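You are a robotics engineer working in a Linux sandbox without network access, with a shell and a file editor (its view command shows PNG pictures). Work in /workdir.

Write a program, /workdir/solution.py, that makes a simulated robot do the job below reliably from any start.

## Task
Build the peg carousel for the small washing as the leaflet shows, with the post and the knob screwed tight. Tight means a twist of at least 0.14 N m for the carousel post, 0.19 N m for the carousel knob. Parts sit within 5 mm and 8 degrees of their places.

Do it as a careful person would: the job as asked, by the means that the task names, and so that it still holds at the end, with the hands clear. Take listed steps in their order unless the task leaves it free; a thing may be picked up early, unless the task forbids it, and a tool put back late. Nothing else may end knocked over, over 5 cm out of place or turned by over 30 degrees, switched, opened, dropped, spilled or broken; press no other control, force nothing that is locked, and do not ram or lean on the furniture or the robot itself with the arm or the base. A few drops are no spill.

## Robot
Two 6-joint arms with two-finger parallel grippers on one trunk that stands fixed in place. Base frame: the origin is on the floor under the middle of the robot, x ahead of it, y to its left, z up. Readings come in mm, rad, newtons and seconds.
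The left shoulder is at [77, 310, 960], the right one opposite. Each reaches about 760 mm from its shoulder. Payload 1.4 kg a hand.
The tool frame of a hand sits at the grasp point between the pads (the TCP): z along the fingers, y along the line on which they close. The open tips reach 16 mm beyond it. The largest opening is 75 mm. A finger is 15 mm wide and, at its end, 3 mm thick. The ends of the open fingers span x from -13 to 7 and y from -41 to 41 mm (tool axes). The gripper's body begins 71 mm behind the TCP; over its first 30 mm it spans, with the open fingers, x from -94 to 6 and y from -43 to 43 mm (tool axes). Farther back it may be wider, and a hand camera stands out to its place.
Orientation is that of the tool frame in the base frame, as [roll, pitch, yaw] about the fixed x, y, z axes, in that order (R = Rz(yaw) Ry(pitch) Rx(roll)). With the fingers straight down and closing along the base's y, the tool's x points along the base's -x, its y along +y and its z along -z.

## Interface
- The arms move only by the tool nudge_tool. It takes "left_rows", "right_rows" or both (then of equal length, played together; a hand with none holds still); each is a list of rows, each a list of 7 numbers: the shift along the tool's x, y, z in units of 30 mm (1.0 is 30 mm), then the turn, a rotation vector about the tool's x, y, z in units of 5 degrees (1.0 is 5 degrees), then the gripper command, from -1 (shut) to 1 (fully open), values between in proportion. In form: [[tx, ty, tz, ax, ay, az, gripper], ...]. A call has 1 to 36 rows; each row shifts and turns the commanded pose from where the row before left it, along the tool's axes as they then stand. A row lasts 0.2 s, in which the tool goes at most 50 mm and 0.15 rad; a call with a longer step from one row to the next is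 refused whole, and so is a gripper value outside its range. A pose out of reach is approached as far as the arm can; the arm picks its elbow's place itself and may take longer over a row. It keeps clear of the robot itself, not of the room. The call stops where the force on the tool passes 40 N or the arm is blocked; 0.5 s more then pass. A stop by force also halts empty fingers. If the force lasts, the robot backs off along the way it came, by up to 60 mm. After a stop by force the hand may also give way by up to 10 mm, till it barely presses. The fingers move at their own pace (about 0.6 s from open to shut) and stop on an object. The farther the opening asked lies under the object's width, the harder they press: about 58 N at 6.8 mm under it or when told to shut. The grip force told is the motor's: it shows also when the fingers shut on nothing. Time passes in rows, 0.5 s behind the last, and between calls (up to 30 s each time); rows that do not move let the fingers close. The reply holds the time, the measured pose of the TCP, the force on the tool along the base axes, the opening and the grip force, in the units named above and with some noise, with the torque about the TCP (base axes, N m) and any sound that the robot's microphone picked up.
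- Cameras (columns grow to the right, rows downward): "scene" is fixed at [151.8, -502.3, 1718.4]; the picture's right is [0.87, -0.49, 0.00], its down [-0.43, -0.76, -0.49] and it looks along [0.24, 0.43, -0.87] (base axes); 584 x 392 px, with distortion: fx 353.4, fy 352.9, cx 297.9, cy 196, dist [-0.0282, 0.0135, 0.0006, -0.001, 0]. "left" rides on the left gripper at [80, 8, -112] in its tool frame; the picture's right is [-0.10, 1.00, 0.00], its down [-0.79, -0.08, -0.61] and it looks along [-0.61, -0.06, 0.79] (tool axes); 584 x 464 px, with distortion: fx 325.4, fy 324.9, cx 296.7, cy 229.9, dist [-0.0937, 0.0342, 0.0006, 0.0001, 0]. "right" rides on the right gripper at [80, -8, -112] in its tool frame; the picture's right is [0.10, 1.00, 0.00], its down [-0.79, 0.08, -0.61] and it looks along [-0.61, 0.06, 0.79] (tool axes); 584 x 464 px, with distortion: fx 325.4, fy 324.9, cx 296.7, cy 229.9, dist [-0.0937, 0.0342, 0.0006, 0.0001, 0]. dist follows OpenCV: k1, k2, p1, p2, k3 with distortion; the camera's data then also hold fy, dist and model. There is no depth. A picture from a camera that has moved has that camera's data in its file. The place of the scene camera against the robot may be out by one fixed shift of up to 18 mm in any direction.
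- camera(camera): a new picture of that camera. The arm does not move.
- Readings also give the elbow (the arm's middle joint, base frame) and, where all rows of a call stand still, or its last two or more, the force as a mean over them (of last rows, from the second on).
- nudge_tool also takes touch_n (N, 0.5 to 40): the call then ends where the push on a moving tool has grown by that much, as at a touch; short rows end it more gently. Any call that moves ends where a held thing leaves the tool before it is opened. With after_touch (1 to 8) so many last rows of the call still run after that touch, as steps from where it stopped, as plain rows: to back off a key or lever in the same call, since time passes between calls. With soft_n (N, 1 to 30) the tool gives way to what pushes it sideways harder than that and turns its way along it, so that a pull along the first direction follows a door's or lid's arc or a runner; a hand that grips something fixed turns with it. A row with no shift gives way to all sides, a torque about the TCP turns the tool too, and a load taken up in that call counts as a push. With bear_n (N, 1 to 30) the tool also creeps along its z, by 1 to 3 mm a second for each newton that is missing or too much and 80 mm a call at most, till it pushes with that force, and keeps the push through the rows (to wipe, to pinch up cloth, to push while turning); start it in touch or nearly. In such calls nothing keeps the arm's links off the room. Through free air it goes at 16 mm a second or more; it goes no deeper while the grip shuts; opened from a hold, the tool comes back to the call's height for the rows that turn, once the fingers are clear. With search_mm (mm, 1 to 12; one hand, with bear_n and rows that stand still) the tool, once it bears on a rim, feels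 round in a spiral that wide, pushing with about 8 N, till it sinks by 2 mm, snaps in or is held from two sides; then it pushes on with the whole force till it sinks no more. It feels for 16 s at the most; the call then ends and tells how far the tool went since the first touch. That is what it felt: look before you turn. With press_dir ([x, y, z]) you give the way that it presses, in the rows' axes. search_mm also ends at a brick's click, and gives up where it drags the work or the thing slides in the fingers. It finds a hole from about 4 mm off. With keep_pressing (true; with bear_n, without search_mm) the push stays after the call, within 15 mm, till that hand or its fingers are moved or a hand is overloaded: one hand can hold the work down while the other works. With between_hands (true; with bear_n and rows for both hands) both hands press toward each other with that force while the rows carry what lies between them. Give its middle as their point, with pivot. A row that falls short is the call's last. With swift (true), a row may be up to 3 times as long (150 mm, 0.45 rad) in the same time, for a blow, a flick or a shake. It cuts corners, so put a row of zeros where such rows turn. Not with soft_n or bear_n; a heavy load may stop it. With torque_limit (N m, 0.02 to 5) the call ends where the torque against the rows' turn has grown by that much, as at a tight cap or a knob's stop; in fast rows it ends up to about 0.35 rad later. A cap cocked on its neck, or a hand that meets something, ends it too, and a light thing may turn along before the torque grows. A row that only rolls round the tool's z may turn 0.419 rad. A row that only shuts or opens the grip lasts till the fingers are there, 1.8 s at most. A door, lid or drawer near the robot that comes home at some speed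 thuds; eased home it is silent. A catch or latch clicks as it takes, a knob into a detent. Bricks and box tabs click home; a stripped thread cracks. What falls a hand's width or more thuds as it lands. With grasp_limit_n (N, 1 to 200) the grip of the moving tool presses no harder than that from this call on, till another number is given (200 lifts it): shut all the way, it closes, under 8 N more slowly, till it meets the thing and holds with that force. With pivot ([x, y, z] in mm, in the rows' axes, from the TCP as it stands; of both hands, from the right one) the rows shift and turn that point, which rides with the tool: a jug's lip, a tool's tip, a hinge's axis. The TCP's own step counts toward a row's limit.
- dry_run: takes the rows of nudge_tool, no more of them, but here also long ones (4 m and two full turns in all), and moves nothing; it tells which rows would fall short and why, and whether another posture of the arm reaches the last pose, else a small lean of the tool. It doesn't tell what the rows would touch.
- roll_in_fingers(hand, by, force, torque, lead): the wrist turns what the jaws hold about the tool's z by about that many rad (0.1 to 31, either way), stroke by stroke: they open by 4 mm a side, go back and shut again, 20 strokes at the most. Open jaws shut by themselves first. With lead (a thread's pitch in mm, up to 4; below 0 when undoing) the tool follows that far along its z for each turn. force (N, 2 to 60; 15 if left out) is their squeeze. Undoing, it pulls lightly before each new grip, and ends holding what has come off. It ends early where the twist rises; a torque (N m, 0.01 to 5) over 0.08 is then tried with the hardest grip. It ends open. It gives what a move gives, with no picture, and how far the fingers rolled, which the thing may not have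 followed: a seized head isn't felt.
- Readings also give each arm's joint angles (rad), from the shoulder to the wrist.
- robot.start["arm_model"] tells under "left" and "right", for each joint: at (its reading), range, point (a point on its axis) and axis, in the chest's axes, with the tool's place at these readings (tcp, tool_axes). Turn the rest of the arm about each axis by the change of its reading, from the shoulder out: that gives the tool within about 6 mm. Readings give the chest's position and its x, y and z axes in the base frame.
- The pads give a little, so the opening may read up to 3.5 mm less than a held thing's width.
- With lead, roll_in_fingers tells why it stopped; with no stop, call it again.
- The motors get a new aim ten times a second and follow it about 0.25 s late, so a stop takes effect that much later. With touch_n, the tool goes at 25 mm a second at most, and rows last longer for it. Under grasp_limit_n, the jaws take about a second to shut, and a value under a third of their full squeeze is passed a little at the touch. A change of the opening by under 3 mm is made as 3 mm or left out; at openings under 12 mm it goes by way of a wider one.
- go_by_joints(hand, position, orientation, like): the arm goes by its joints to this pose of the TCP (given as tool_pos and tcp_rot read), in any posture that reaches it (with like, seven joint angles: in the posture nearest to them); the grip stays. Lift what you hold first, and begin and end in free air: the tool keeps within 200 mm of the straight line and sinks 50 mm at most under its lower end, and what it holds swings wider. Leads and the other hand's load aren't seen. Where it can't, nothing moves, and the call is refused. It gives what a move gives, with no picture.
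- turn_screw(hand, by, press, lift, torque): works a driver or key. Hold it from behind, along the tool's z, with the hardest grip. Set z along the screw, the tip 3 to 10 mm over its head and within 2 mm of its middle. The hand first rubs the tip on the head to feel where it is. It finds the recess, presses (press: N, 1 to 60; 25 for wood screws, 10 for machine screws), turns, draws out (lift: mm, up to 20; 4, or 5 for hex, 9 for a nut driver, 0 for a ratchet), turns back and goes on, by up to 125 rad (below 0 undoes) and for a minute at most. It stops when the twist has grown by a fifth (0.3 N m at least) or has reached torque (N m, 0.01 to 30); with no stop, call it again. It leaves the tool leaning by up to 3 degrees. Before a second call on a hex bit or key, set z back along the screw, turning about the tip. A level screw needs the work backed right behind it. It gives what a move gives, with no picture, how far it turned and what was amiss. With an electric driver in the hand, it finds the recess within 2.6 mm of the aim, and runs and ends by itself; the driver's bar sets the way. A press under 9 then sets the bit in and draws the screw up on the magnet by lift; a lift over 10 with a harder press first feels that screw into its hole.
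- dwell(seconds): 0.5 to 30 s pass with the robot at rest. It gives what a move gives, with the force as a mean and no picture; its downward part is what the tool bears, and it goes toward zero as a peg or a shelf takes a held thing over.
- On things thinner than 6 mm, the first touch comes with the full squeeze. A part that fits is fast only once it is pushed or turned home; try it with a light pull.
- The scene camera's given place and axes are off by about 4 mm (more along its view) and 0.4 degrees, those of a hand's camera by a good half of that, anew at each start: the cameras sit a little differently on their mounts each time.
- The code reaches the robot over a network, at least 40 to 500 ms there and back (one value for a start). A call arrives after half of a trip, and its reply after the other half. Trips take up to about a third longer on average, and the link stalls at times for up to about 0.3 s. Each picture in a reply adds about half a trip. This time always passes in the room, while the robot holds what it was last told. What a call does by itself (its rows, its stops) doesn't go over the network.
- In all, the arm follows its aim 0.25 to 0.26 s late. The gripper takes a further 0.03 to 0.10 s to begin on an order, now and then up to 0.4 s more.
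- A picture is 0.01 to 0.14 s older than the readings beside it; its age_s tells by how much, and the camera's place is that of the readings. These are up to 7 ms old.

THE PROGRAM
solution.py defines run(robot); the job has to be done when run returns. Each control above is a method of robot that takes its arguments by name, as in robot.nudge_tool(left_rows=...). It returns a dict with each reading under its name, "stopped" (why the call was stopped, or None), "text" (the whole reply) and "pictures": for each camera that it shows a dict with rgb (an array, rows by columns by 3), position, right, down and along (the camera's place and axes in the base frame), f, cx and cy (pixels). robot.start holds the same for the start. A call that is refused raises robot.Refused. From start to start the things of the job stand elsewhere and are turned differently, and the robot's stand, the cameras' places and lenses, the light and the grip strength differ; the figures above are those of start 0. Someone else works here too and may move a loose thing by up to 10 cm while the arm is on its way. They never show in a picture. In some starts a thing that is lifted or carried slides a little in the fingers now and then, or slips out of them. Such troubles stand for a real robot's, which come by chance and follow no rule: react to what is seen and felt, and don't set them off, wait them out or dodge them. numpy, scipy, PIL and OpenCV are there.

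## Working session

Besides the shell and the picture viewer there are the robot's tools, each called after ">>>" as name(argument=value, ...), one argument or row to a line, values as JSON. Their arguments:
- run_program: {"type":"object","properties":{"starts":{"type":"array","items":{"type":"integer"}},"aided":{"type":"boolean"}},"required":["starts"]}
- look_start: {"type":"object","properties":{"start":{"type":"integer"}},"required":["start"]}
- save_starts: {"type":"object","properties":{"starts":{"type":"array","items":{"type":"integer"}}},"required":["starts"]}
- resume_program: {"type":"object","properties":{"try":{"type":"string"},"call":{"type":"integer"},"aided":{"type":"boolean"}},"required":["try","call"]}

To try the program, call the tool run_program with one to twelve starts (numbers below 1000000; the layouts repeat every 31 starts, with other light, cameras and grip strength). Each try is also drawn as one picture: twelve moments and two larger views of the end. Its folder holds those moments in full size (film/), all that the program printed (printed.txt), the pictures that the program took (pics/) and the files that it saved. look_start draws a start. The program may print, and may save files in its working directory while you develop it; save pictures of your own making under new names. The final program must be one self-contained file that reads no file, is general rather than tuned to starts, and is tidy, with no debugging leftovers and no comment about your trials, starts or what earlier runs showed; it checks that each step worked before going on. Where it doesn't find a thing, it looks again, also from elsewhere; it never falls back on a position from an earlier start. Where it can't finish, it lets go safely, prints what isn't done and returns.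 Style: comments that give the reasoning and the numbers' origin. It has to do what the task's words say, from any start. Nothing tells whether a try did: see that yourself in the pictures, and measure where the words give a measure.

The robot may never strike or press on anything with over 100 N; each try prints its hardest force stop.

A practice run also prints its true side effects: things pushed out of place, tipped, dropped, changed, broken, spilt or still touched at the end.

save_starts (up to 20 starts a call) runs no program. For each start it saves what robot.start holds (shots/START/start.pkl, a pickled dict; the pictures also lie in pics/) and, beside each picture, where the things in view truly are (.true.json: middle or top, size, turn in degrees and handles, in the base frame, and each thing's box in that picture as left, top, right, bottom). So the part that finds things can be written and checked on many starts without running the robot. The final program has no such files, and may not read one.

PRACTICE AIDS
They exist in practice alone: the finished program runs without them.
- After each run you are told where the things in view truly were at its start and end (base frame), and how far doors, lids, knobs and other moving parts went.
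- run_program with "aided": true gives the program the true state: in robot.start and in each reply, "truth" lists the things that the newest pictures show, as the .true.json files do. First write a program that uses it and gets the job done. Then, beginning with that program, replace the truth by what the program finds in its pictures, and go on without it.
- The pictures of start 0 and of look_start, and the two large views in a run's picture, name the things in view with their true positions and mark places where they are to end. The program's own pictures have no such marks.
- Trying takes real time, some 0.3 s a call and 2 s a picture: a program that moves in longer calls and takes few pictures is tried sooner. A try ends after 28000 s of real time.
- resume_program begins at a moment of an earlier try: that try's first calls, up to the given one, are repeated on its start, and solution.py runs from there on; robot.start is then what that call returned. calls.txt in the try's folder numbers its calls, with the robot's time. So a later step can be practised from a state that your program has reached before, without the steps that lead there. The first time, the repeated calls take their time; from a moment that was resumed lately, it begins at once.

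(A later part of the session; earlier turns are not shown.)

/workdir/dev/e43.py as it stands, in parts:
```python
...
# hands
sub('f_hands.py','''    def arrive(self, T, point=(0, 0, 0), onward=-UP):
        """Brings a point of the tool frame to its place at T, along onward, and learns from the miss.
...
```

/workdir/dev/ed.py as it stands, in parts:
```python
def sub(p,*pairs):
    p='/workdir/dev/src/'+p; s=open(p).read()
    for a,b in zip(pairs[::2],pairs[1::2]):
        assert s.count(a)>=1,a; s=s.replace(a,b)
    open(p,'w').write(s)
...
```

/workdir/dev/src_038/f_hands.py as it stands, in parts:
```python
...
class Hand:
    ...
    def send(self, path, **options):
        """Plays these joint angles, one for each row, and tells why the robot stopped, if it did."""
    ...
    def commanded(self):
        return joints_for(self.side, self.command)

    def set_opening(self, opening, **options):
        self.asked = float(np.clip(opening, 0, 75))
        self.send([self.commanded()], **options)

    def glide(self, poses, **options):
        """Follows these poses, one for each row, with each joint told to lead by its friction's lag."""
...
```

```bash
cd /workdir/dev; export OMP_NUM_THREADS=1; python3 - <<'E'
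from ed import *
sub('f_hands.py','''        self.asked = float(np.clip(opening, 0, 75))
        self.send([self.commanded()], **options)
''','''        self.asked = float(np.clip(opening, 0, 75))
        with contextlib.suppress(Trouble):  # the fingers also move where the arm is at the end of its reach
            self.send([self.commanded()], **options)
''')
E
python3 build.py; python3 final.py; cp -r src src_041; cp /workdir/solution.py final_041.py; cat final.py; wc /workdir/solution.py; python3 -m pyflakes /workdir/solution.py 2>&1 | head; grep -n "note(\|open(\|truth\|start [0-9]\|trial" /workdir/solution.py | head; head -40 /workdir/solution.py; cat mock.py | head -60
```

```text
2678 lines; longest 147
"""prog.py without the notes -> /workdir/solution.py (or the path given)"""
import ast, sys, re
src=open('/workdir/dev/prog.py').read(); lines=src.split('\n'); drop=set()
for n in ast.walk(ast.parse(src)):
    if isinstance(n,ast.Expr) and isinstance(n.value,ast.Call) and getattr(n.value.func,'id','')=='note' or isinstance(n,ast.FunctionDef) and n.name=='note':
        drop|=set(range(n.lineno-1,n.end_lineno))
out='\n'.join(l for i,l in enumerate(lines) if i not in drop).rstrip()+'\n'
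assert 'note(' not in out; compile(out,'s','exec')
open(sys.argv[1] if len(sys.argv)>1 else '/workdir/solution.py','w').write(out); print(len(out.split('\n')),'lines; longest',max(map(len,out.split('\n'))))
  2677  18700 145076 /workdir/solution.py
python3.13: No module named pyflakes
631:        trials = [self.refine(step, reaches) for step, reaches in self.starts()]
632:        self.step = max(trials, key=lambda t: t[0] - 0.002 * self.surprise(t[1]) ** 2)[1]
1220:    def trial(self, kind, T):
1237:        thing, fit = self.trial(kind, T)
1272:                thing, fit = self.trial(kind, T)
"""Builds the peg carousel in the leaflet's order: dish, post, hub, arms, clamp disc, knob, pegs.

The fits leave 0.5 to 0.8 mm a side, while the hands lie some millimetres and degrees from where
they are read. So the edges of the parts' known shapes are fitted to every picture of the hand
cameras, and one Kalman filter holds the places of all parts together with the errors of both arms.
Lengths are in mm; angles are in degrees where a name or a comment doesn't say rad.
"""
import collections
import contextlib
import copy
import functools
import itertools

import cv2
import numpy as np
from scipy.sparse.csgraph import dijkstra
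from scipy.spatial import ConvexHull
from scipy.spatial.distance import cdist
from scipy.spatial.transform import Rotation


class Trouble(Exception):
    """A step did not work out."""


class NoWay(Trouble):
    """A pose can't be reached by a clear way; nothing has moved."""


# ------------------------------------------------------------------------------------- poses

UP = np.array([0.0, 0.0, 1.0])
DEG = np.pi / 180


def rot(v):
    return cv2.Rodrigues(np.array(v, float))[0]


def rotvec(R):
"""ideal robot, perception stubbed: finds exceptions and planning dead ends"""
import sys, time, traceback, os
os.environ['OMP_NUM_THREADS']='1'; os.environ['OPENBLAS_NUM_THREADS']='1'
from dl import *
class Refused(Exception): pass
class Mock:
    Refused=Refused
    def __init__(s,n,out):
        s.start=shot(n); s.r=dict(s.start); s.cmd={h:read_pose(s.start,h) for h in BASES}; s.op={h:75. for h in BASES}; s.q={h:joints_for(h,s.cmd[h]) for h in BASES}; s.t=0; s.M=None; s.out=out; s.n=0; s.worst=[]; s.hint=0; s.pics=0; s.tm={}
    def log(s,*a): print('[%d %.0fs]'%(s.n,s.t),*[np.round(x,2) if isinstance(x,(np.ndarray,float)) else x for x in a],file=s.out,flush=True)
    def spend(s,dt):
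        s.t+=dt; f=sys._getframe(2); names=[]
        while f: names.append(f.f_code.co_name); f=f.f_back
        k=next((n for n in names if n in('park','witness','watch','travel','arrive','set_opening','stroke','slide','shoot','glide','settle') and not (n=='travel' and {'park','witness','watch'}&set(names)) and not (n=='glide' and {'slide','stroke'}&set(names))),'other'); s.tm[k]=s.tm.get(k,0)+dt
    def reply(s,stopped=None,extra=None):
        r=dict(s.r,stopped=stopped,time_s=s.t); s.n+=1
        for h in BASES:
            T=s.act(h); r[h+'_tool_pos']=T[:3,3].tolist(); r[h+'_tcp_rot']=Rotation.from_matrix(T[:3,:3]).as_euler('xyz').tolist(); r[h+'_opening']=s.op[h]
        for h in BASES: r[h+'_ft_torque']=[0,0,.05+(min(max(s.M.turned[s.kind]-(1650 if s.kind=='post' else 2150),0)*.01,.3) if s.kind else 0)]
        if extra: r[extra]=''
        return r
    def act(s,h):
        q=joints_for(h,s.cmd[h]); s.q[h]=np.clip(s.q[h],q-Hand.LAG,q+Hand.LAG); return chain(h,s.q[h])[0]
    def check(s,h,T):
        M=s.M; hand=M.hands[h]; q=joints_for(h,T)
        if joint_room(joints_for(h,s.cmd[h]))<-.004: s.log('OUT OF RANGE',h,q); s.worst.append((-99,s.n,'range'))
        f=sys._getframe(2); names=[]
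        while f: names.append(f.f_code.co_name); f=f.f_back
        g=s.room.clearance(q,s.local); return g,[n for n in names if n not in('call','send','<module>','one','build','<lambda>','glide')]
    def nudge_tool(s,**k):
        h='left' if 'left_rows' in k else 'right'; rows=np.array(k[h+'_rows']); assert len(rows)<=36; hand=s.M.hands[h]
        want=(rows[-1,6]+1)*37.5; stopped=None
        if want<1 and s.op[h]>s.hint+2: s.op[h]=s.hint-1; s.spend(.6)
        elif want>=1: s.op[h]=want
        s.room=Room(hand,s.M.world.all(s.kind) if s.kind else (),()); s.local=cached(hand_balls,round(max(s.op[h],s.hint+4 if want<1 else 0))); gs=[]; oth=hand.other.balls(s.M.world.joints[hand.other.side]); og=99
        for i,row in enumerate(rows):
            d=np.r_[row[:3]*30,row[3:6]*5*DEG]
            if np.linalg.norm(d[:3])>50 or np.linalg.norm(d[3:])>.15: raise Refused('long row')
            s.cmd[h]=s.cmd[h]@pose(rot(d[3:]),d[:3]); s.spend(max(.2,np.linalg.norm(d[:3])/25 if 'touch_n' in k else 0)); gs.append(s.check(h,s.act(h)))
            me=hand.balls(joints_for(h,s.cmd[h])); og=min(og,(cdist(me[:,:3],oth[:,:3])-me[:,3:]-oth[:,3]).min())
        g,names=min(gs,key=lambda x:x[0])
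        if g<-1.5 and not hand.held or g<-3: s.log('TIGHT %.1f'%g,names); s.worst.append((round(float(g),1),s.n,'/'.join(names[:3])))
        if og<30: s.log('NEAR OTHER %.0f'%og,names); s.worst.append((round(og),s.n,'other '+'/'.join(names[:3])))
        s.spend(.8); return s.reply(stopped)
    def go_by_joints(s,hand,position,orientation,like):
        s.cmd[hand]=pose(Rotation.from_euler('xyz',orientation).as_matrix(),position); s.spend(1.3); return s.reply()
    def dwell(s,seconds): s.spend(seconds+.2); return s.reply()
    def camera(s,camera):
        d=dict(s.start['pictures'][camera]); T=s.act(camera)@MOUNTS[camera]
        d.update(position=T[:3,3],right=T[:3,0],down=T[:3,1],along=T[:3,2]); s.spend(.9); s.pics+=1
        return dict(s.reply(),pictures={camera:d})
def see(s,picture,side,openings,focus=(),most=8):
    for t in s.things:
        t.sight=None
        if t in focus or t.holder or t.kind in UNMISTAKABLE:
            T=s.in_camera(side,t)[0]
            n=len(seen_edges(picture,t.shape,T,s.bodies(side,openings,[t]))[0])
            if n>=12 and np.linalg.norm(T[:3,3])<(600 if t.kind in UNMISTAKABLE else 470): t.sight=True; t.doubted=False
            t.n=n
    RB[0].log('look',side,' '.join('%s:%d'%(t.kind,t.n) for t in focus))
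```

```bash
cd /workdir/dev; export OMP_NUM_THREADS=1; time timeout 500 python3 mock.py 3 21 2>&1 | tail -8 | cut -c1-300
```

```text
3 1749s robot 143s cpu 266 pics [] {}
21 1686s robot 102s cpu 261 pics [] {}
real	4m7.342s
user	4m2.753s
sys	0m3.103s
```

>>> run_program(
  starts=[300,313,326,339,352,365,378,391,404,417,430,443],
  aided=false,
)

```text
start 300: the program ran to its end; ended at 1221 s after 583 calls; force stops 1, the hardest at 40 N; side effects: none; picture: runs/041_start300/film.png
truly, at the start (base frame, mm): carousel foot middle [450.0, 335.0, 771.0], turned 19.0 degrees; drip dish middle [539.0, 35.0, 772.0], turned -91.0 degrees; carousel hub middle [340.0, -71.0, 785.0], turned -91.0 degrees; carousel arm middle [307.0, 594.0, 778.0], turned -89.0 degrees; hanging peg middle [318.0, 93.0, 793.0], turned -91.0 degrees; carousel arm middle [351.0, 595.0, 778.0], turned -89.0 degrees; hanging peg middle [317.0, 31.0, 793.0], turned -91.0 degrees; carousel arm middle [395.0, 596.0, 778.0], turned -89.0 degrees; hanging peg middle [380.0, 92.0, 793.0], turned -91.0 degrees; carousel arm middle [439.0, 597.0, 778.0], turned -89.0 degrees; hanging peg middle [379.0, 30.0, 793.0], turned -91.0 degrees; carousel arm middle [483.0, 598.0, 778.0], turned -89.0 degrees; hanging peg middle [442.0, 91.0, 793.0], turned -91.0 degrees; carousel arm middle [527.0, 599.0, 778.0], turned -89.0 degrees; hanging peg middle [441.0, 29.0, 793.0], turned -91.0 degrees; clamp disc middle [455.0, -72.0, 768.0], turned -91.0 degrees
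truly, at the end (base frame, mm): carousel foot middle [389.0, 339.0, 771.0], turned 13.0 degrees; drip dish middle [390.0, 338.0, 786.0], turned -62.0 degrees; carousel hub middle [389.0, 338.0, 953.0], turned -156.0 degrees; carousel arm middle [398.0, 424.0, 948.0], turned 84.0 degrees; hanging peg middle [318.0, 93.0, 793.0], turned -91.0 degrees; carousel arm middle [468.0, 374.0, 948.0], turned 24.0 degrees; carousel arm middle [319.0, 389.0, 948.0], turned 144.0 degrees; hanging peg middle [380.0, 92.0, 793.0], turned -91.0 degrees; carousel arm middle [459.0, 287.0, 948.0], turned -36.0 degrees; hanging peg middle [379.0, 30.0, 793.0], turned -91.0 degrees; carousel arm middle [419.0, 612.0, 778.0], turned -50.0 degrees; hanging peg middle [442.0, 91.0, 793.0], turned -91.0 degrees; carousel arm middle [310.0, 302.0, 948.0], turned -156.0 degrees; hanging peg middle [441.0, 29.0, 793.0], turned -91.0 degrees; clamp disc middle [455.0, -72.0, 768.0], turned -91.0 degrees; carousel post middle [389.0, 339.0, 885.0], turned -32.0 degrees
The post is tight at 0.21 N m.
fitting the hub: the hand met something
fitting the arm: the arm isn't where it was
fitting the arm: no arm is to be found where a hand can take it
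fitting the arm: no arm is to be found where a hand can take it
fitting the arm: no arm is to be found where a hand can take it
fitting the arm: no arm is to be found where a hand can take it
fitting the arm: no arm is to be found where a hand can take it
fitting the arm: no arm is to be found where a hand can take it
fitting the arm: no arm is to be found where a hand can take it
fitting the arm: no arm is to be found where a hand can take it
Not done: fitting the arm and all after it.

start 313: the program ran to its end; ended at 1723 s after 1072 calls; force stops 0; side effects: none; picture: runs/041_start313/film.png
truly, at the start (base frame, mm): carousel foot middle [567.0, 119.0, 771.0], turned 142.0 degrees; drip dish middle [589.0, -165.0, 772.0], turned -97.0 degrees; carousel hub middle [381.0, -249.0, 785.0], turned -97.0 degrees; carousel arm middle [354.0, 397.0, 778.0], turned -92.0 degrees; hanging peg middle [375.0, -84.0, 793.0], turned -97.0 degrees; carousel arm middle [398.0, 395.0, 778.0], turned -92.0 degrees; hanging peg middle [368.0, -146.0, 793.0], turned -97.0 degrees; carousel arm middle [442.0, 394.0, 778.0], turned -92.0 degrees; hanging peg middle [437.0, -92.0, 793.0], turned -97.0 degrees; carousel arm middle [478.0, 422.0, 768.0], turned -81.0 degrees; hanging peg middle [429.0, -153.0, 793.0], turned -97.0 degrees; carousel arm middle [530.0, 390.0, 778.0], turned -92.0 degrees; hanging peg middle [498.0, -99.0, 793.0], turned -97.0 degrees; carousel arm middle [574.0, 389.0, 778.0], turned -92.0 degrees; hanging peg middle [491.0, -161.0, 793.0], turned -97.0 degrees; clamp disc middle [495.0, -263.0, 768.0], turned -97.0 degrees
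truly, at the end (base frame, mm): carousel foot middle [403.0, 155.0, 771.0], turned 150.0 degrees; drip dish middle [404.0, 155.0, 786.0], turned -28.0 degrees; carousel hub middle [403.0, 154.0, 953.0], turned 168.0 degrees; carousel arm middle [460.0, 219.0, 949.0], turned 48.0 degrees; carousel arm middle [375.0, 237.0, 949.0], turned 108.0 degrees; hanging peg middle [445.0, 23.0, 947.0], turned -73.0 degrees; carousel arm middle [488.0, 137.0, 949.0], turned -12.0 degrees; hanging peg middle [310.0, 50.0, 947.0], turned -133.0 degrees; carousel arm middle [430.0, 72.0, 949.0], turned -72.0 degrees; carousel arm middle [345.0, 90.0, 949.0], turned -132.0 degrees; hanging peg middle [540.0, 126.0, 947.0], turned -12.0 degrees; carousel arm middle [318.0, 173.0, 949.0], turned 168.0 degrees; hanging peg middle [496.0, 258.0, 947.0], turned -132.0 degrees; clamp disc middle [402.0, 155.0, 974.0], turned -72.0 degrees; carousel post middle [403.0, 155.0, 884.0], turned -178.0 degrees; carousel knob middle [403.0, 155.0, 992.0], turned -71.0 degrees
The post is tight at 0.34 N m.
The knob is tight at 0.33 N m.
The carousel is built.

start 326: the program ran to its end; ended at 1196 s after 648 calls; force stops 0; side effects: none; picture: runs/041_start326/film.png
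truly, at the start (base frame, mm): carousel foot middle [561.0, 277.0, 771.0], turned -60.0 degrees; drip dish middle [582.0, -11.0, 772.0], turned -87.0 degrees; carousel hub middle [390.0, -128.0, 785.0], turned -87.0 degrees; carousel arm middle [352.0, 591.0, 778.0], turned -94.0 degrees; hanging peg middle [357.0, 33.0, 793.0], turned -87.0 degrees; carousel arm middle [396.0, 588.0, 778.0], turned -94.0 degrees; hanging peg middle [360.0, -28.0, 793.0], turned -87.0 degrees; carousel arm middle [440.0, 585.0, 778.0], turned -94.0 degrees; hanging peg middle [419.0, 36.0, 793.0], turned -87.0 degrees; carousel arm middle [484.0, 582.0, 778.0], turned -94.0 degrees; hanging peg middle [422.0, -26.0, 793.0], turned -87.0 degrees; carousel arm middle [528.0, 579.0, 778.0], turned -94.0 degrees; hanging peg middle [481.0, 39.0, 793.0], turned -87.0 degrees; carousel arm middle [571.0, 576.0, 778.0], turned -94.0 degrees; hanging peg middle [460.0, -19.0, 793.0], turned -165.0 degrees; clamp disc middle [505.0, -123.0, 768.0], turned -87.0 degrees
truly, at the end (base frame, mm): carousel foot middle [385.0, 285.0, 771.0], turned -67.0 degrees; drip dish middle [386.0, 284.0, 786.0], turned -87.0 degrees; carousel hub middle [385.0, 285.0, 953.0], turned 164.0 degrees; carousel arm middle [448.0, 345.0, 948.0], turned 44.0 degrees; hanging peg middle [357.0, 33.0, 793.0], turned -87.0 degrees; carousel arm middle [469.0, 261.0, 948.0], turned -16.0 degrees; hanging peg middle [360.0, -28.0, 793.0], turned -87.0 degrees; carousel arm middle [384.0, 597.0, 778.0], turned -60.0 degrees; hanging peg middle [419.0, 36.0, 793.0], turned -87.0 degrees; carousel arm middle [406.0, 201.0, 948.0], turned -76.0 degrees; hanging peg middle [422.0, -26.0, 793.0], turned -87.0 degrees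; carousel arm middle [323.0, 225.0, 948.0], turned -136.0 degrees; hanging peg middle [481.0, 39.0, 793.0], turned -87.0 degrees; carousel arm middle [302.0, 309.0, 948.0], turned 164.0 degrees; hanging peg middle [460.0, -19.0, 793.0], turned -165.0 degrees; clamp disc middle [505.0, -123.0, 768.0], turned -87.0 degrees
The post is tight at 0.42 N m.
fitting the arm: the arm isn't where it was
fitting the arm: no arm is to be found where a hand can take it
fitting the arm: no arm is to be found where a hand can take it
fitting the arm: no arm is to be found where a hand can take it
fitting the arm: no arm is to be found where a hand can take it
fitting the arm: no arm is to be found where a hand can take it
fitting the arm: no arm is to be found where a hand can take it
fitting the arm: no arm is to be found where a hand can take it
fitting the arm: no arm is to be found where a hand can take it
Not done: fitting the arm and all after it.

start 339: the program ran to its end; ended at 2089 s after 1236 calls; force stops 0; side effects: none; picture: runs/041_start339/film.png
truly, at the start (base frame, mm): carousel foot middle [502.0, 153.0, 771.0], turned -69.0 degrees; drip dish middle [581.0, -123.0, 772.0], turned -95.0 degrees; carousel hub middle [375.0, -212.0, 785.0], turned -95.0 degrees; carousel arm middle [348.0, 400.0, 778.0], turned -88.0 degrees; hanging peg middle [366.0, -47.0, 793.0], turned -95.0 degrees; carousel arm middle [392.0, 402.0, 778.0], turned -88.0 degrees; hanging peg middle [360.0, -109.0, 793.0], turned -95.0 degrees; carousel arm middle [436.0, 404.0, 778.0], turned -88.0 degrees; hanging peg middle [427.0, -53.0, 793.0], turned -95.0 degrees; carousel arm middle [480.0, 406.0, 778.0], turned -88.0 degrees; hanging peg middle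 [422.0, -115.0, 793.0], turned -95.0 degrees; carousel arm middle [511.0, 393.0, 768.0], turned 175.0 degrees; hanging peg middle [489.0, -59.0, 793.0], turned -95.0 degrees; carousel arm middle [567.0, 409.0, 778.0], turned -88.0 degrees; hanging peg middle [468.0, -96.0, 793.0], turned 20.0 degrees; clamp disc middle [490.0, -223.0, 768.0], turned -95.0 degrees
truly, at the end (base frame, mm): carousel foot middle [386.0, 181.0, 771.0], turned -79.0 degrees; drip dish middle [387.0, 181.0, 786.0], turned -46.0 degrees; carousel hub middle [387.0, 181.0, 953.0], turned -148.0 degrees; carousel arm middle [389.0, 95.0, 949.0], turned -88.0 degrees; hanging peg middle [263.0, 245.0, 947.0], turned -27.0 degrees; carousel arm middle [313.0, 135.0, 949.0], turned -148.0 degrees; hanging peg middle [391.0, 42.0, 947.0], turned -89.0 degrees; carousel arm middle [463.0, 140.0, 949.0], turned -29.0 degrees; hanging peg middle [378.0, 320.0, 947.0], turned -86.0 degrees; carousel arm middle [459.0, 229.0, 949.0], turned 34.0 degrees; hanging peg middle [509.0, 114.0, 947.0], turned -29.0 degrees; carousel arm middle [310.0, 221.0, 949.0], turned 153.0 degrees; hanging peg middle [504.0, 258.0, 947.0], turned 34.0 degrees; carousel arm middle [381.0, 267.0, 949.0], turned 94.0 degrees; hanging peg middle [269.0, 107.0, 947.0], turned 32.0 degrees; clamp disc middle [387.0, 180.0, 974.0], turned -58.0 degrees
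The post is tight at 0.50 N m.
fitting the arm: the arm isn't where it was
fitting the arm: the arm isn't where it was
The knob is tight at 0.27 N m.
The carousel is built.

start 352: the program ran to its end; ended at 2085 s after 1078 calls; force stops 0; side effects: none; picture: runs/041_start352/film.png
truly, at the start (base frame, mm): carousel foot middle [564.0, 205.0, 771.0], turned 35.0 degrees; drip dish middle [594.0, -56.0, 772.0], turned -94.0 degrees; carousel hub middle [390.0, -150.0, 785.0], turned -94.0 degrees; carousel arm middle [356.0, 551.0, 778.0], turned -99.0 degrees; carousel arm middle [400.0, 544.0, 778.0], turned -99.0 degrees; carousel arm middle [443.0, 537.0, 778.0], turned -99.0 degrees; carousel arm middle [486.0, 530.0, 778.0], turned -99.0 degrees; hanging peg middle [434.0, -52.0, 793.0], turned -94.0 degrees; carousel arm middle [530.0, 523.0, 778.0], turned -99.0 degrees; hanging peg middle [500.0, 6.0, 793.0], turned -94.0 degrees; carousel arm middle [573.0, 516.0, 778.0], turned -99.0 degrees; hanging peg middle [496.0, -56.0, 793.0], turned -94.0 degrees; clamp disc middle [505.0, -158.0, 768.0], turned -94.0 degrees; carousel post middle [603.0, -182.0, 866.0], turned -94.0 degrees; carousel knob middle [624.0, 513.0, 771.0], turned -99.0 degrees; carousel arm tray middle [490.0, 535.0, 768.0], turned -99.0 degrees
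truly, at the end (base frame, mm): carousel foot middle [381.0, 267.0, 771.0], turned 3.0 degrees; drip dish middle [381.0, 266.0, 786.0], turned -137.0 degrees; carousel hub middle [380.0, 266.0, 953.0], turned 122.0 degrees; carousel arm middle [466.0, 270.0, 949.0], turned 3.0 degrees; hanging peg middle [307.0, 385.0, 947.0], turned -58.0 degrees; carousel arm middle [425.0, 192.0, 949.0], turned -59.0 degrees; hanging peg middle [453.0, 147.0, 947.0], turned -58.0 degrees; carousel arm middle [420.0, 343.0, 949.0], turned 62.0 degrees; carousel arm middle [338.0, 190.0, 949.0], turned -119.0 degrees; hanging peg middle [519.0, 272.0, 947.0], turned 2.0 degrees; carousel arm middle [293.0, 265.0, 949.0], turned -179.0 degrees; hanging peg middle [445.0, 390.0, 947.0], turned -118.0 degrees; carousel arm middle [335.0, 341.0, 949.0], turned 121.0 degrees; hanging peg middle [241.0, 263.0, 947.0], turned 1.0 degrees; clamp disc middle [380.0, 266.0, 974.0], turned -113.0 degrees; carousel post middle [381.0, 267.0, 884.0], turned 164.0 degrees
The post is tight at 0.33 N m.
The knob is tight at 0.30 N m.
The carousel is built.

start 365: the program ran to its end; ended at 1814 s after 1085 calls; force stops 0; side effects: none; picture: runs/041_start365/film.png
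truly, at the start (base frame, mm): carousel foot middle [534.0, 205.0, 771.0], turned -145.0 degrees; drip dish middle [584.0, -61.0, 772.0], turned -84.0 degrees; carousel hub middle [399.0, -189.0, 785.0], turned -84.0 degrees; carousel arm middle [349.0, 505.0, 778.0], turned -95.0 degrees; hanging peg middle [358.0, -29.0, 793.0], turned -84.0 degrees; carousel arm middle [393.0, 501.0, 778.0], turned -95.0 degrees; hanging peg middle [364.0, -91.0, 793.0], turned -84.0 degrees; carousel arm middle [437.0, 497.0, 778.0], turned -95.0 degrees; hanging peg middle [419.0, -23.0, 793.0], turned -84.0 degrees; carousel arm middle [481.0, 493.0, 778.0], turned -95.0 degrees; hanging peg middle [426.0, -84.0, 793.0], turned -84.0 degrees; carousel arm middle [525.0, 490.0, 778.0], turned -95.0 degrees; hanging peg middle [481.0, -16.0, 793.0], turned -84.0 degrees; carousel arm middle [568.0, 486.0, 778.0], turned -95.0 degrees; hanging peg middle [487.0, -78.0, 793.0], turned -84.0 degrees; clamp disc middle [514.0, -177.0, 768.0], turned -84.0 degrees
truly, at the end (base frame, mm): carousel foot middle [378.0, 225.0, 771.0], turned -149.0 degrees; drip dish middle [379.0, 224.0, 786.0], turned -119.0 degrees; carousel hub middle [378.0, 224.0, 953.0], turned 114.0 degrees; carousel arm middle [411.0, 145.0, 949.0], turned -67.0 degrees; hanging peg middle [295.0, 112.0, 947.0], turned -126.0 degrees; carousel arm middle [463.0, 214.0, 949.0], turned -6.0 degrees; hanging peg middle [240.0, 240.0, 947.0], turned -7.0 degrees; carousel arm middle [327.0, 154.0, 949.0], turned -126.0 degrees; hanging peg middle [323.0, 353.0, 947.0], turned -67.0 degrees; carousel arm middle [428.0, 294.0, 949.0], turned 54.0 degrees; hanging peg middle [516.0, 209.0, 948.0], turned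 -7.0 degrees; carousel arm middle [343.0, 304.0, 949.0], turned 113.0 degrees; hanging peg middle [432.0, 96.0, 947.0], turned -67.0 degrees; carousel arm middle [291.0, 234.0, 949.0], turned 173.0 degrees; hanging peg middle [460.0, 337.0, 947.0], turned -127.0 degrees; clamp disc middle [378.0, 224.0, 975.0], turned -53.0 degrees
The post is tight at 0.32 N m.
The knob is tight at 0.31 N m.
The carousel is built.

start 378: the program ran to its end; ended at 1536 s after 1020 calls; force stops 0; side effects: none; picture: runs/041_start378/film.png
truly, at the start (base frame, mm): carousel foot middle [468.0, 251.0, 771.0], turned -127.0 degrees; drip dish middle [540.0, -24.0, 772.0], turned -86.0 degrees; carousel hub middle [350.0, -144.0, 785.0], turned -86.0 degrees; carousel arm middle [311.0, 542.0, 778.0], turned -88.0 degrees; hanging peg middle [315.0, 17.0, 793.0], turned -86.0 degrees; carousel arm middle [355.0, 544.0, 778.0], turned -88.0 degrees; hanging peg middle [319.0, -45.0, 793.0], turned -86.0 degrees; carousel arm middle [399.0, 545.0, 778.0], turned -88.0 degrees; hanging peg middle [377.0, 21.0, 793.0], turned -86.0 degrees; carousel arm middle [443.0, 547.0, 778.0], turned -88.0 degrees; hanging peg middle [381.0, -41.0, 793.0], turned -86.0 degrees; carousel arm middle [487.0, 549.0, 778.0], turned -88.0 degrees; hanging peg middle [439.0, 25.0, 793.0], turned -86.0 degrees; carousel arm middle [531.0, 551.0, 778.0], turned -88.0 degrees; hanging peg middle [443.0, -37.0, 793.0], turned -86.0 degrees; clamp disc middle [465.0, -137.0, 768.0], turned -86.0 degrees
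truly, at the end (base frame, mm): carousel foot middle [355.0, 263.0, 771.0], turned -117.0 degrees; drip dish middle [356.0, 262.0, 786.0], turned -88.0 degrees; carousel hub middle [356.0, 263.0, 953.0], turned 127.0 degrees; carousel arm middle [441.0, 273.0, 949.0], turned 7.0 degrees; hanging peg middle [439.0, 152.0, 948.0], turned -51.0 degrees; carousel arm middle [408.0, 194.0, 950.0], turned -52.0 degrees; hanging peg middle [494.0, 280.0, 947.0], turned 6.0 degrees; carousel arm middle [389.0, 343.0, 949.0], turned 67.0 degrees; hanging peg middle [272.0, 375.0, 947.0], turned -53.0 degrees; carousel arm middle [321.0, 184.0, 949.0], turned -114.0 degrees; hanging peg middle [216.0, 249.0, 947.0], turned 5.0 degrees; carousel arm middle [303.0, 332.0, 949.0], turned 127.0 degrees; hanging peg middle [300.0, 136.0, 947.0], turned -112.0 degrees; carousel arm middle [269.0, 254.0, 949.0], turned -175.0 degrees; hanging peg middle [410.0, 391.0, 947.0], turned 67.0 degrees; clamp disc middle [355.0, 263.0, 975.0], turned -69.0 degrees
The post is tight at 0.42 N m.
The knob is tight at 0.33 N m.
The carousel is built.

start 391: the program ran to its end; ended at 1777 s after 1077 calls; force stops 0; side effects: none; picture: runs/041_start391/film.png
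truly, at the start (base frame, mm): carousel foot middle [484.0, 177.0, 771.0], turned -75.0 degrees; drip dish middle [518.0, -54.0, 772.0], turned -88.0 degrees; carousel hub middle [325.0, -170.0, 785.0], turned -88.0 degrees; carousel arm middle [296.0, 502.0, 778.0], turned -94.0 degrees; hanging peg middle [294.0, -8.0, 793.0], turned -88.0 degrees; carousel arm middle [340.0, 499.0, 778.0], turned -94.0 degrees; hanging peg middle [296.0, -70.0, 793.0], turned -88.0 degrees; carousel arm middle [384.0, 495.0, 778.0], turned -94.0 degrees; hanging peg middle [356.0, -6.0, 793.0], turned -88.0 degrees; carousel arm middle [428.0, 492.0, 778.0], turned -94.0 degrees; hanging peg middle [358.0, -68.0, 793.0], turned -88.0 degrees; carousel arm middle [472.0, 489.0, 778.0], turned -94.0 degrees; hanging peg middle [418.0, -3.0, 793.0], turned -88.0 degrees; carousel arm middle [516.0, 486.0, 778.0], turned -94.0 degrees; hanging peg middle [408.0, -42.0, 793.0], turned -154.0 degrees; clamp disc middle [440.0, -165.0, 768.0], turned -88.0 degrees
truly, at the end (base frame, mm): carousel foot middle [358.0, 238.0, 771.0], turned -95.0 degrees; drip dish middle [358.0, 237.0, 786.0], turned -90.0 degrees; carousel hub middle [358.0, 239.0, 953.0], turned -163.0 degrees; carousel arm middle [376.0, 323.0, 949.0], turned 78.0 degrees; hanging peg middle [255.0, 332.0, 947.0], turned -42.0 degrees; carousel arm middle [441.0, 265.0, 949.0], turned 17.0 degrees; hanging peg middle [460.0, 143.0, 947.0], turned -44.0 degrees; carousel arm middle [294.0, 297.0, 949.0], turned 138.0 degrees; hanging peg middle [327.0, 103.0, 947.0], turned -102.0 degrees; carousel arm middle [421.0, 179.0, 949.0], turned -43.0 degrees; hanging peg middle [492.0, 281.0, 947.0], turned 17.0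 degrees; carousel arm middle [275.0, 213.0, 949.0], turned -163.0 degrees; hanging peg middle [224.0, 197.0, 947.0], turned -163.0 degrees; carousel arm middle [339.0, 154.0, 949.0], turned -103.0 degrees; hanging peg middle [388.0, 375.0, 947.0], turned -102.0 degrees; clamp disc middle [358.0, 238.0, 974.0], turned -82.0 degrees
The post is tight at 0.23 N m.
The knob is tight at 0.29 N m.
The carousel is built.

start 404: the program ran to its end; ended at 1670 s after 1077 calls; force stops 0; side effects: none; picture: runs/041_start404/film.png
truly, at the start (base frame, mm): carousel foot middle [477.0, 139.0, 771.0], turned 113.0 degrees; drip dish middle [537.0, -134.0, 772.0], turned -96.0 degrees; carousel hub middle [330.0, -222.0, 785.0], turned -96.0 degrees; carousel arm middle [304.0, 440.0, 778.0], turned -91.0 degrees; hanging peg middle [322.0, -57.0, 793.0], turned -96.0 degrees; carousel arm middle [348.0, 439.0, 778.0], turned -91.0 degrees; hanging peg middle [315.0, -119.0, 793.0], turned -96.0 degrees; carousel arm middle [406.0, 537.0, 768.0], turned 0.0 degrees; hanging peg middle [383.0, -64.0, 793.0], turned -96.0 degrees; carousel arm middle [442.0, 487.0, 769.0], turned -92.0 degrees; hanging peg middle [377.0, -125.0, 793.0], turned -96.0 degrees; carousel arm middle [480.0, 437.0, 778.0], turned -91.0 degrees; hanging peg middle [445.0, -70.0, 793.0], turned -96.0 degrees; carousel arm middle [524.0, 436.0, 778.0], turned -91.0 degrees; hanging peg middle [439.0, -131.0, 793.0], turned -96.0 degrees; clamp disc middle [445.0, -234.0, 768.0], turned -96.0 degrees
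truly, at the end (base frame, mm): carousel foot middle [414.0, 177.0, 771.0], turned 105.0 degrees; drip dish middle [414.0, 177.0, 786.0], turned -122.0 degrees; carousel hub middle [414.0, 177.0, 953.0], turned 178.0 degrees; carousel arm middle [460.0, 250.0, 949.0], turned 58.0 degrees; hanging peg middle [479.0, 55.0, 947.0], turned -61.0 degrees; carousel arm middle [455.0, 101.0, 949.0], turned -62.0 degrees; hanging peg middle [275.0, 184.0, 947.0], turned -3.0 degrees; carousel arm middle [368.0, 104.0, 949.0], turned -121.0 degrees; carousel arm middle [501.0, 175.0, 949.0], turned -2.0 degrees; hanging peg middle [554.0, 174.0, 947.0], turned -1.0 degrees; carousel arm middle [327.0, 182.0, 949.0], turned 177.0 degrees; hanging peg middle [342.0, 59.0, 947.0], turned -121.0 degrees; carousel arm middle [373.0, 254.0, 949.0], turned 118.0 degrees; hanging peg middle [488.0, 295.0, 947.0], turned -121.0 degrees; clamp disc middle [414.0, 178.0, 974.0], turned -76.0 degrees; carousel post middle [414.0, 177.0, 884.0], turned -170.0 degrees
The post is tight at 0.35 N m.
The knob is tight at 0.26 N m.
The carousel is built.

start 417: the program ran to its end; ended at 1818 s after 1095 calls; force stops 0; side effects: none; picture: runs/041_start417/film.png
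truly, at the start (base frame, mm): carousel foot middle [476.0, 285.0, 771.0], turned 168.0 degrees; drip dish middle [587.0, 32.0, 772.0], turned -88.0 degrees; carousel hub middle [394.0, -82.0, 785.0], turned -88.0 degrees; carousel arm middle [359.0, 625.0, 778.0], turned -95.0 degrees; hanging peg middle [364.0, 81.0, 793.0], turned -88.0 degrees; carousel arm middle [403.0, 621.0, 778.0], turned -95.0 degrees; hanging peg middle [366.0, 19.0, 793.0], turned -88.0 degrees; carousel arm middle [447.0, 617.0, 778.0], turned -95.0 degrees; hanging peg middle [426.0, 82.0, 793.0], turned -88.0 degrees; carousel arm middle [491.0, 613.0, 778.0], turned -95.0 degrees; hanging peg middle [428.0, 20.0, 793.0], turned -88.0 degrees; carousel arm middle [535.0, 609.0, 778.0], turned -95.0 degrees; hanging peg middle [488.0, 84.0, 793.0], turned -88.0 degrees; carousel arm middle [578.0, 605.0, 778.0], turned -95.0 degrees; hanging peg middle [469.0, 46.0, 793.0], turned 137.0 degrees; clamp disc middle [508.0, -78.0, 768.0], turned -88.0 degrees
truly, at the end (base frame, mm): carousel foot middle [387.0, 275.0, 771.0], turned 152.0 degrees; drip dish middle [386.0, 275.0, 786.0], turned -122.0 degrees; carousel hub middle [387.0, 275.0, 953.0], turned 53.0 degrees; carousel arm middle [420.0, 195.0, 950.0], turned -68.0 degrees; hanging peg middle [333.0, 404.0, 947.0], turned -66.0 degrees; carousel arm middle [334.0, 206.0, 950.0], turned -128.0 degrees; hanging peg middle [440.0, 147.0, 948.0], turned -68.0 degrees; carousel arm middle [472.0, 264.0, 950.0], turned -7.0 degrees; hanging peg middle [471.0, 386.0, 947.0], turned -127.0 degrees; carousel arm middle [440.0, 344.0, 950.0], turned 53.0 degrees; hanging peg middle [525.0, 258.0, 948.0], turned -7.0 degrees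; carousel arm middle [354.0, 355.0, 950.0], turned 113.0 degrees; hanging peg middle [303.0, 165.0, 948.0], turned -127.0 degrees; carousel arm middle [301.0, 286.0, 950.0], turned 173.0 degrees; hanging peg middle [249.0, 293.0, 948.0], turned 174.0 degrees; clamp disc middle [387.0, 275.0, 975.0], turned -89.0 degrees
The post is tight at 0.33 N m.
The knob is tight at 0.38 N m.
The carousel is built.

start 430: the program ran to its end; ended at 1785 s after 1079 calls; force stops 0; side effects: none; picture: runs/041_start430/film.png
truly, at the start (base frame, mm): carousel foot middle [508.0, 245.0, 771.0], turned -92.0 degrees; drip dish middle [583.0, -34.0, 772.0], turned -95.0 degrees; carousel hub middle [378.0, -126.0, 785.0], turned -95.0 degrees; carousel arm middle [352.0, 536.0, 778.0], turned -90.0 degrees; hanging peg middle [366.0, 39.0, 793.0], turned -95.0 degrees; carousel arm middle [396.0, 536.0, 778.0], turned -90.0 degrees; hanging peg middle [361.0, -23.0, 793.0], turned -95.0 degrees; carousel arm middle [440.0, 536.0, 778.0], turned -90.0 degrees; hanging peg middle [428.0, 34.0, 793.0], turned -95.0 degrees; carousel arm middle [484.0, 535.0, 778.0], turned -90.0 degrees; hanging peg middle [423.0, -28.0, 793.0], turned -95.0 degrees; carousel arm middle [528.0, 535.0, 778.0], turned -90.0 degrees; hanging peg middle [490.0, 29.0, 793.0], turned -95.0 degrees; carousel arm middle [572.0, 535.0, 778.0], turned -90.0 degrees; hanging peg middle [461.0, -11.0, 793.0], turned -75.0 degrees; clamp disc middle [493.0, -135.0, 768.0], turned -95.0 degrees
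truly, at the end (base frame, mm): carousel foot middle [373.0, 285.0, 771.0], turned -113.0 degrees; drip dish middle [372.0, 285.0, 786.0], turned -101.0 degrees; carousel hub middle [373.0, 285.0, 953.0], turned 66.0 degrees; carousel arm middle [423.0, 214.0, 950.0], turned -54.0 degrees; hanging peg middle [289.0, 396.0, 949.0], turned -53.0 degrees; carousel arm middle [337.0, 205.0, 950.0], turned -115.0 degrees; hanging peg middle [454.0, 171.0, 949.0], turned -55.0 degrees; carousel arm middle [459.0, 293.0, 950.0], turned 6.0 degrees; hanging peg middle [316.0, 157.0, 949.0], turned -114.0 degrees; carousel arm middle [410.0, 363.0, 950.0], turned 65.0 degrees; hanging peg middle [235.0, 272.0, 949.0], turned 4.0 degrees; carousel arm middle [321.0, 354.0, 950.0], turned 127.0 degrees; hanging peg middle [431.0, 411.0, 949.0], turned -115.0 degrees; carousel arm middle [287.0, 277.0, 950.0], turned -175.0 degrees; hanging peg middle [512.0, 299.0, 949.0], turned 6.0 degrees; clamp disc middle [373.0, 284.0, 975.0], turned -90.0 degrees
The post is tight at 0.30 N m.
fitting the arm: the arm isn't where it was
fitting the arm: the arm isn't where it was
The knob is tight at 0.36 N m.
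The carousel is built.

start 443: the program ran to its end; ended at 1833 s after 1044 calls; force stops 0; side effects: none; picture: runs/041_start443/film.png
truly, at the start (base frame, mm): carousel foot middle [459.0, 286.0, 771.0], turned -69.0 degrees; drip dish middle [477.0, -28.0, 772.0], turned -92.0 degrees; carousel hub middle [277.0, -131.0, 785.0], turned -92.0 degrees; carousel arm middle [250.0, 566.0, 778.0], turned -92.0 degrees; hanging peg middle [257.0, 33.0, 793.0], turned -92.0 degrees; carousel arm middle [294.0, 565.0, 778.0], turned -92.0 degrees; hanging peg middle [255.0, -29.0, 793.0], turned -92.0 degrees; carousel arm middle [338.0, 563.0, 778.0], turned -92.0 degrees; hanging peg middle [319.0, 31.0, 793.0], turned -92.0 degrees; carousel arm middle [382.0, 562.0, 778.0], turned -92.0 degrees; hanging peg middle [317.0, -31.0, 793.0], turned -92.0 degrees; carousel arm middle [426.0, 560.0, 778.0], turned -92.0 degrees; hanging peg middle [381.0, 29.0, 793.0], turned -92.0 degrees; carousel arm middle [470.0, 559.0, 778.0], turned -92.0 degrees; hanging peg middle [379.0, -33.0, 793.0], turned -92.0 degrees; clamp disc middle [392.0, -134.0, 768.0], turned -92.0 degrees
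truly, at the end (base frame, mm): carousel foot middle [364.0, 329.0, 771.0], turned -106.0 degrees; drip dish middle [364.0, 328.0, 786.0], turned -130.0 degrees; carousel hub middle [363.0, 329.0, 953.0], turned -178.0 degrees; carousel arm middle [403.0, 406.0, 949.0], turned 63.0 degrees; hanging peg middle [426.0, 452.0, 947.0], turned 63.0 degrees; carousel arm middle [449.0, 334.0, 949.0], turned 3.0 degrees; hanging peg middle [502.0, 337.0, 947.0], turned 4.0 degrees; carousel arm middle [408.0, 255.0, 949.0], turned -59.0 degrees; hanging peg middle [435.0, 211.0, 947.0], turned -59.0 degrees; carousel arm middle [322.0, 253.0, 949.0], turned -119.0 degrees; hanging peg middle [223.0, 324.0, 947.0], turned 2.0 degrees; carousel arm middle [317.0, 402.0, 949.0], turned 123.0 degrees; hanging peg middle [288.0, 446.0, 947.0], turned -57.0 degrees; carousel arm middle [276.0, 326.0, 949.0], turned -178.0 degrees; hanging peg middle [296.0, 206.0, 947.0], turned -119.0 degrees; clamp disc middle [362.0, 329.0, 974.0], turned -58.0 degrees
fitting the dish: the dish isn't where it was
The post is tight at 0.36 N m.
The knob is tight at 0.28 N m.
The carousel is built.
```

```bash
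cd /workdir/runs; ls 041_start300 041_start326; ls 041_start300/pics | wc -l; ls 041_start326/pics | tail -5; tail -60 041_start326/calls.txt | cut -c1-120 | awk 'NR%6==0'
```

```text
041_start300:
calls.txt
film
film.png
pics
printed.txt
solution.py

041_start326:
calls.txt
film
film.png
pics
printed.txt
solution.py
364
689_left.png
691_left.json
691_left.png
693_left.json
693_left.png
594 1114.7 s dwell
600 1128.0 s nudge_tool
606 1139.4 s dwell
612 1144.5 s camera
618 1150.6 s go_by_joints
624 1155.5 s nudge_tool
630 1160.0 s camera
636 1169.2 s camera
642 1178.8 s camera
648 1195.7 s nudge_tool
```

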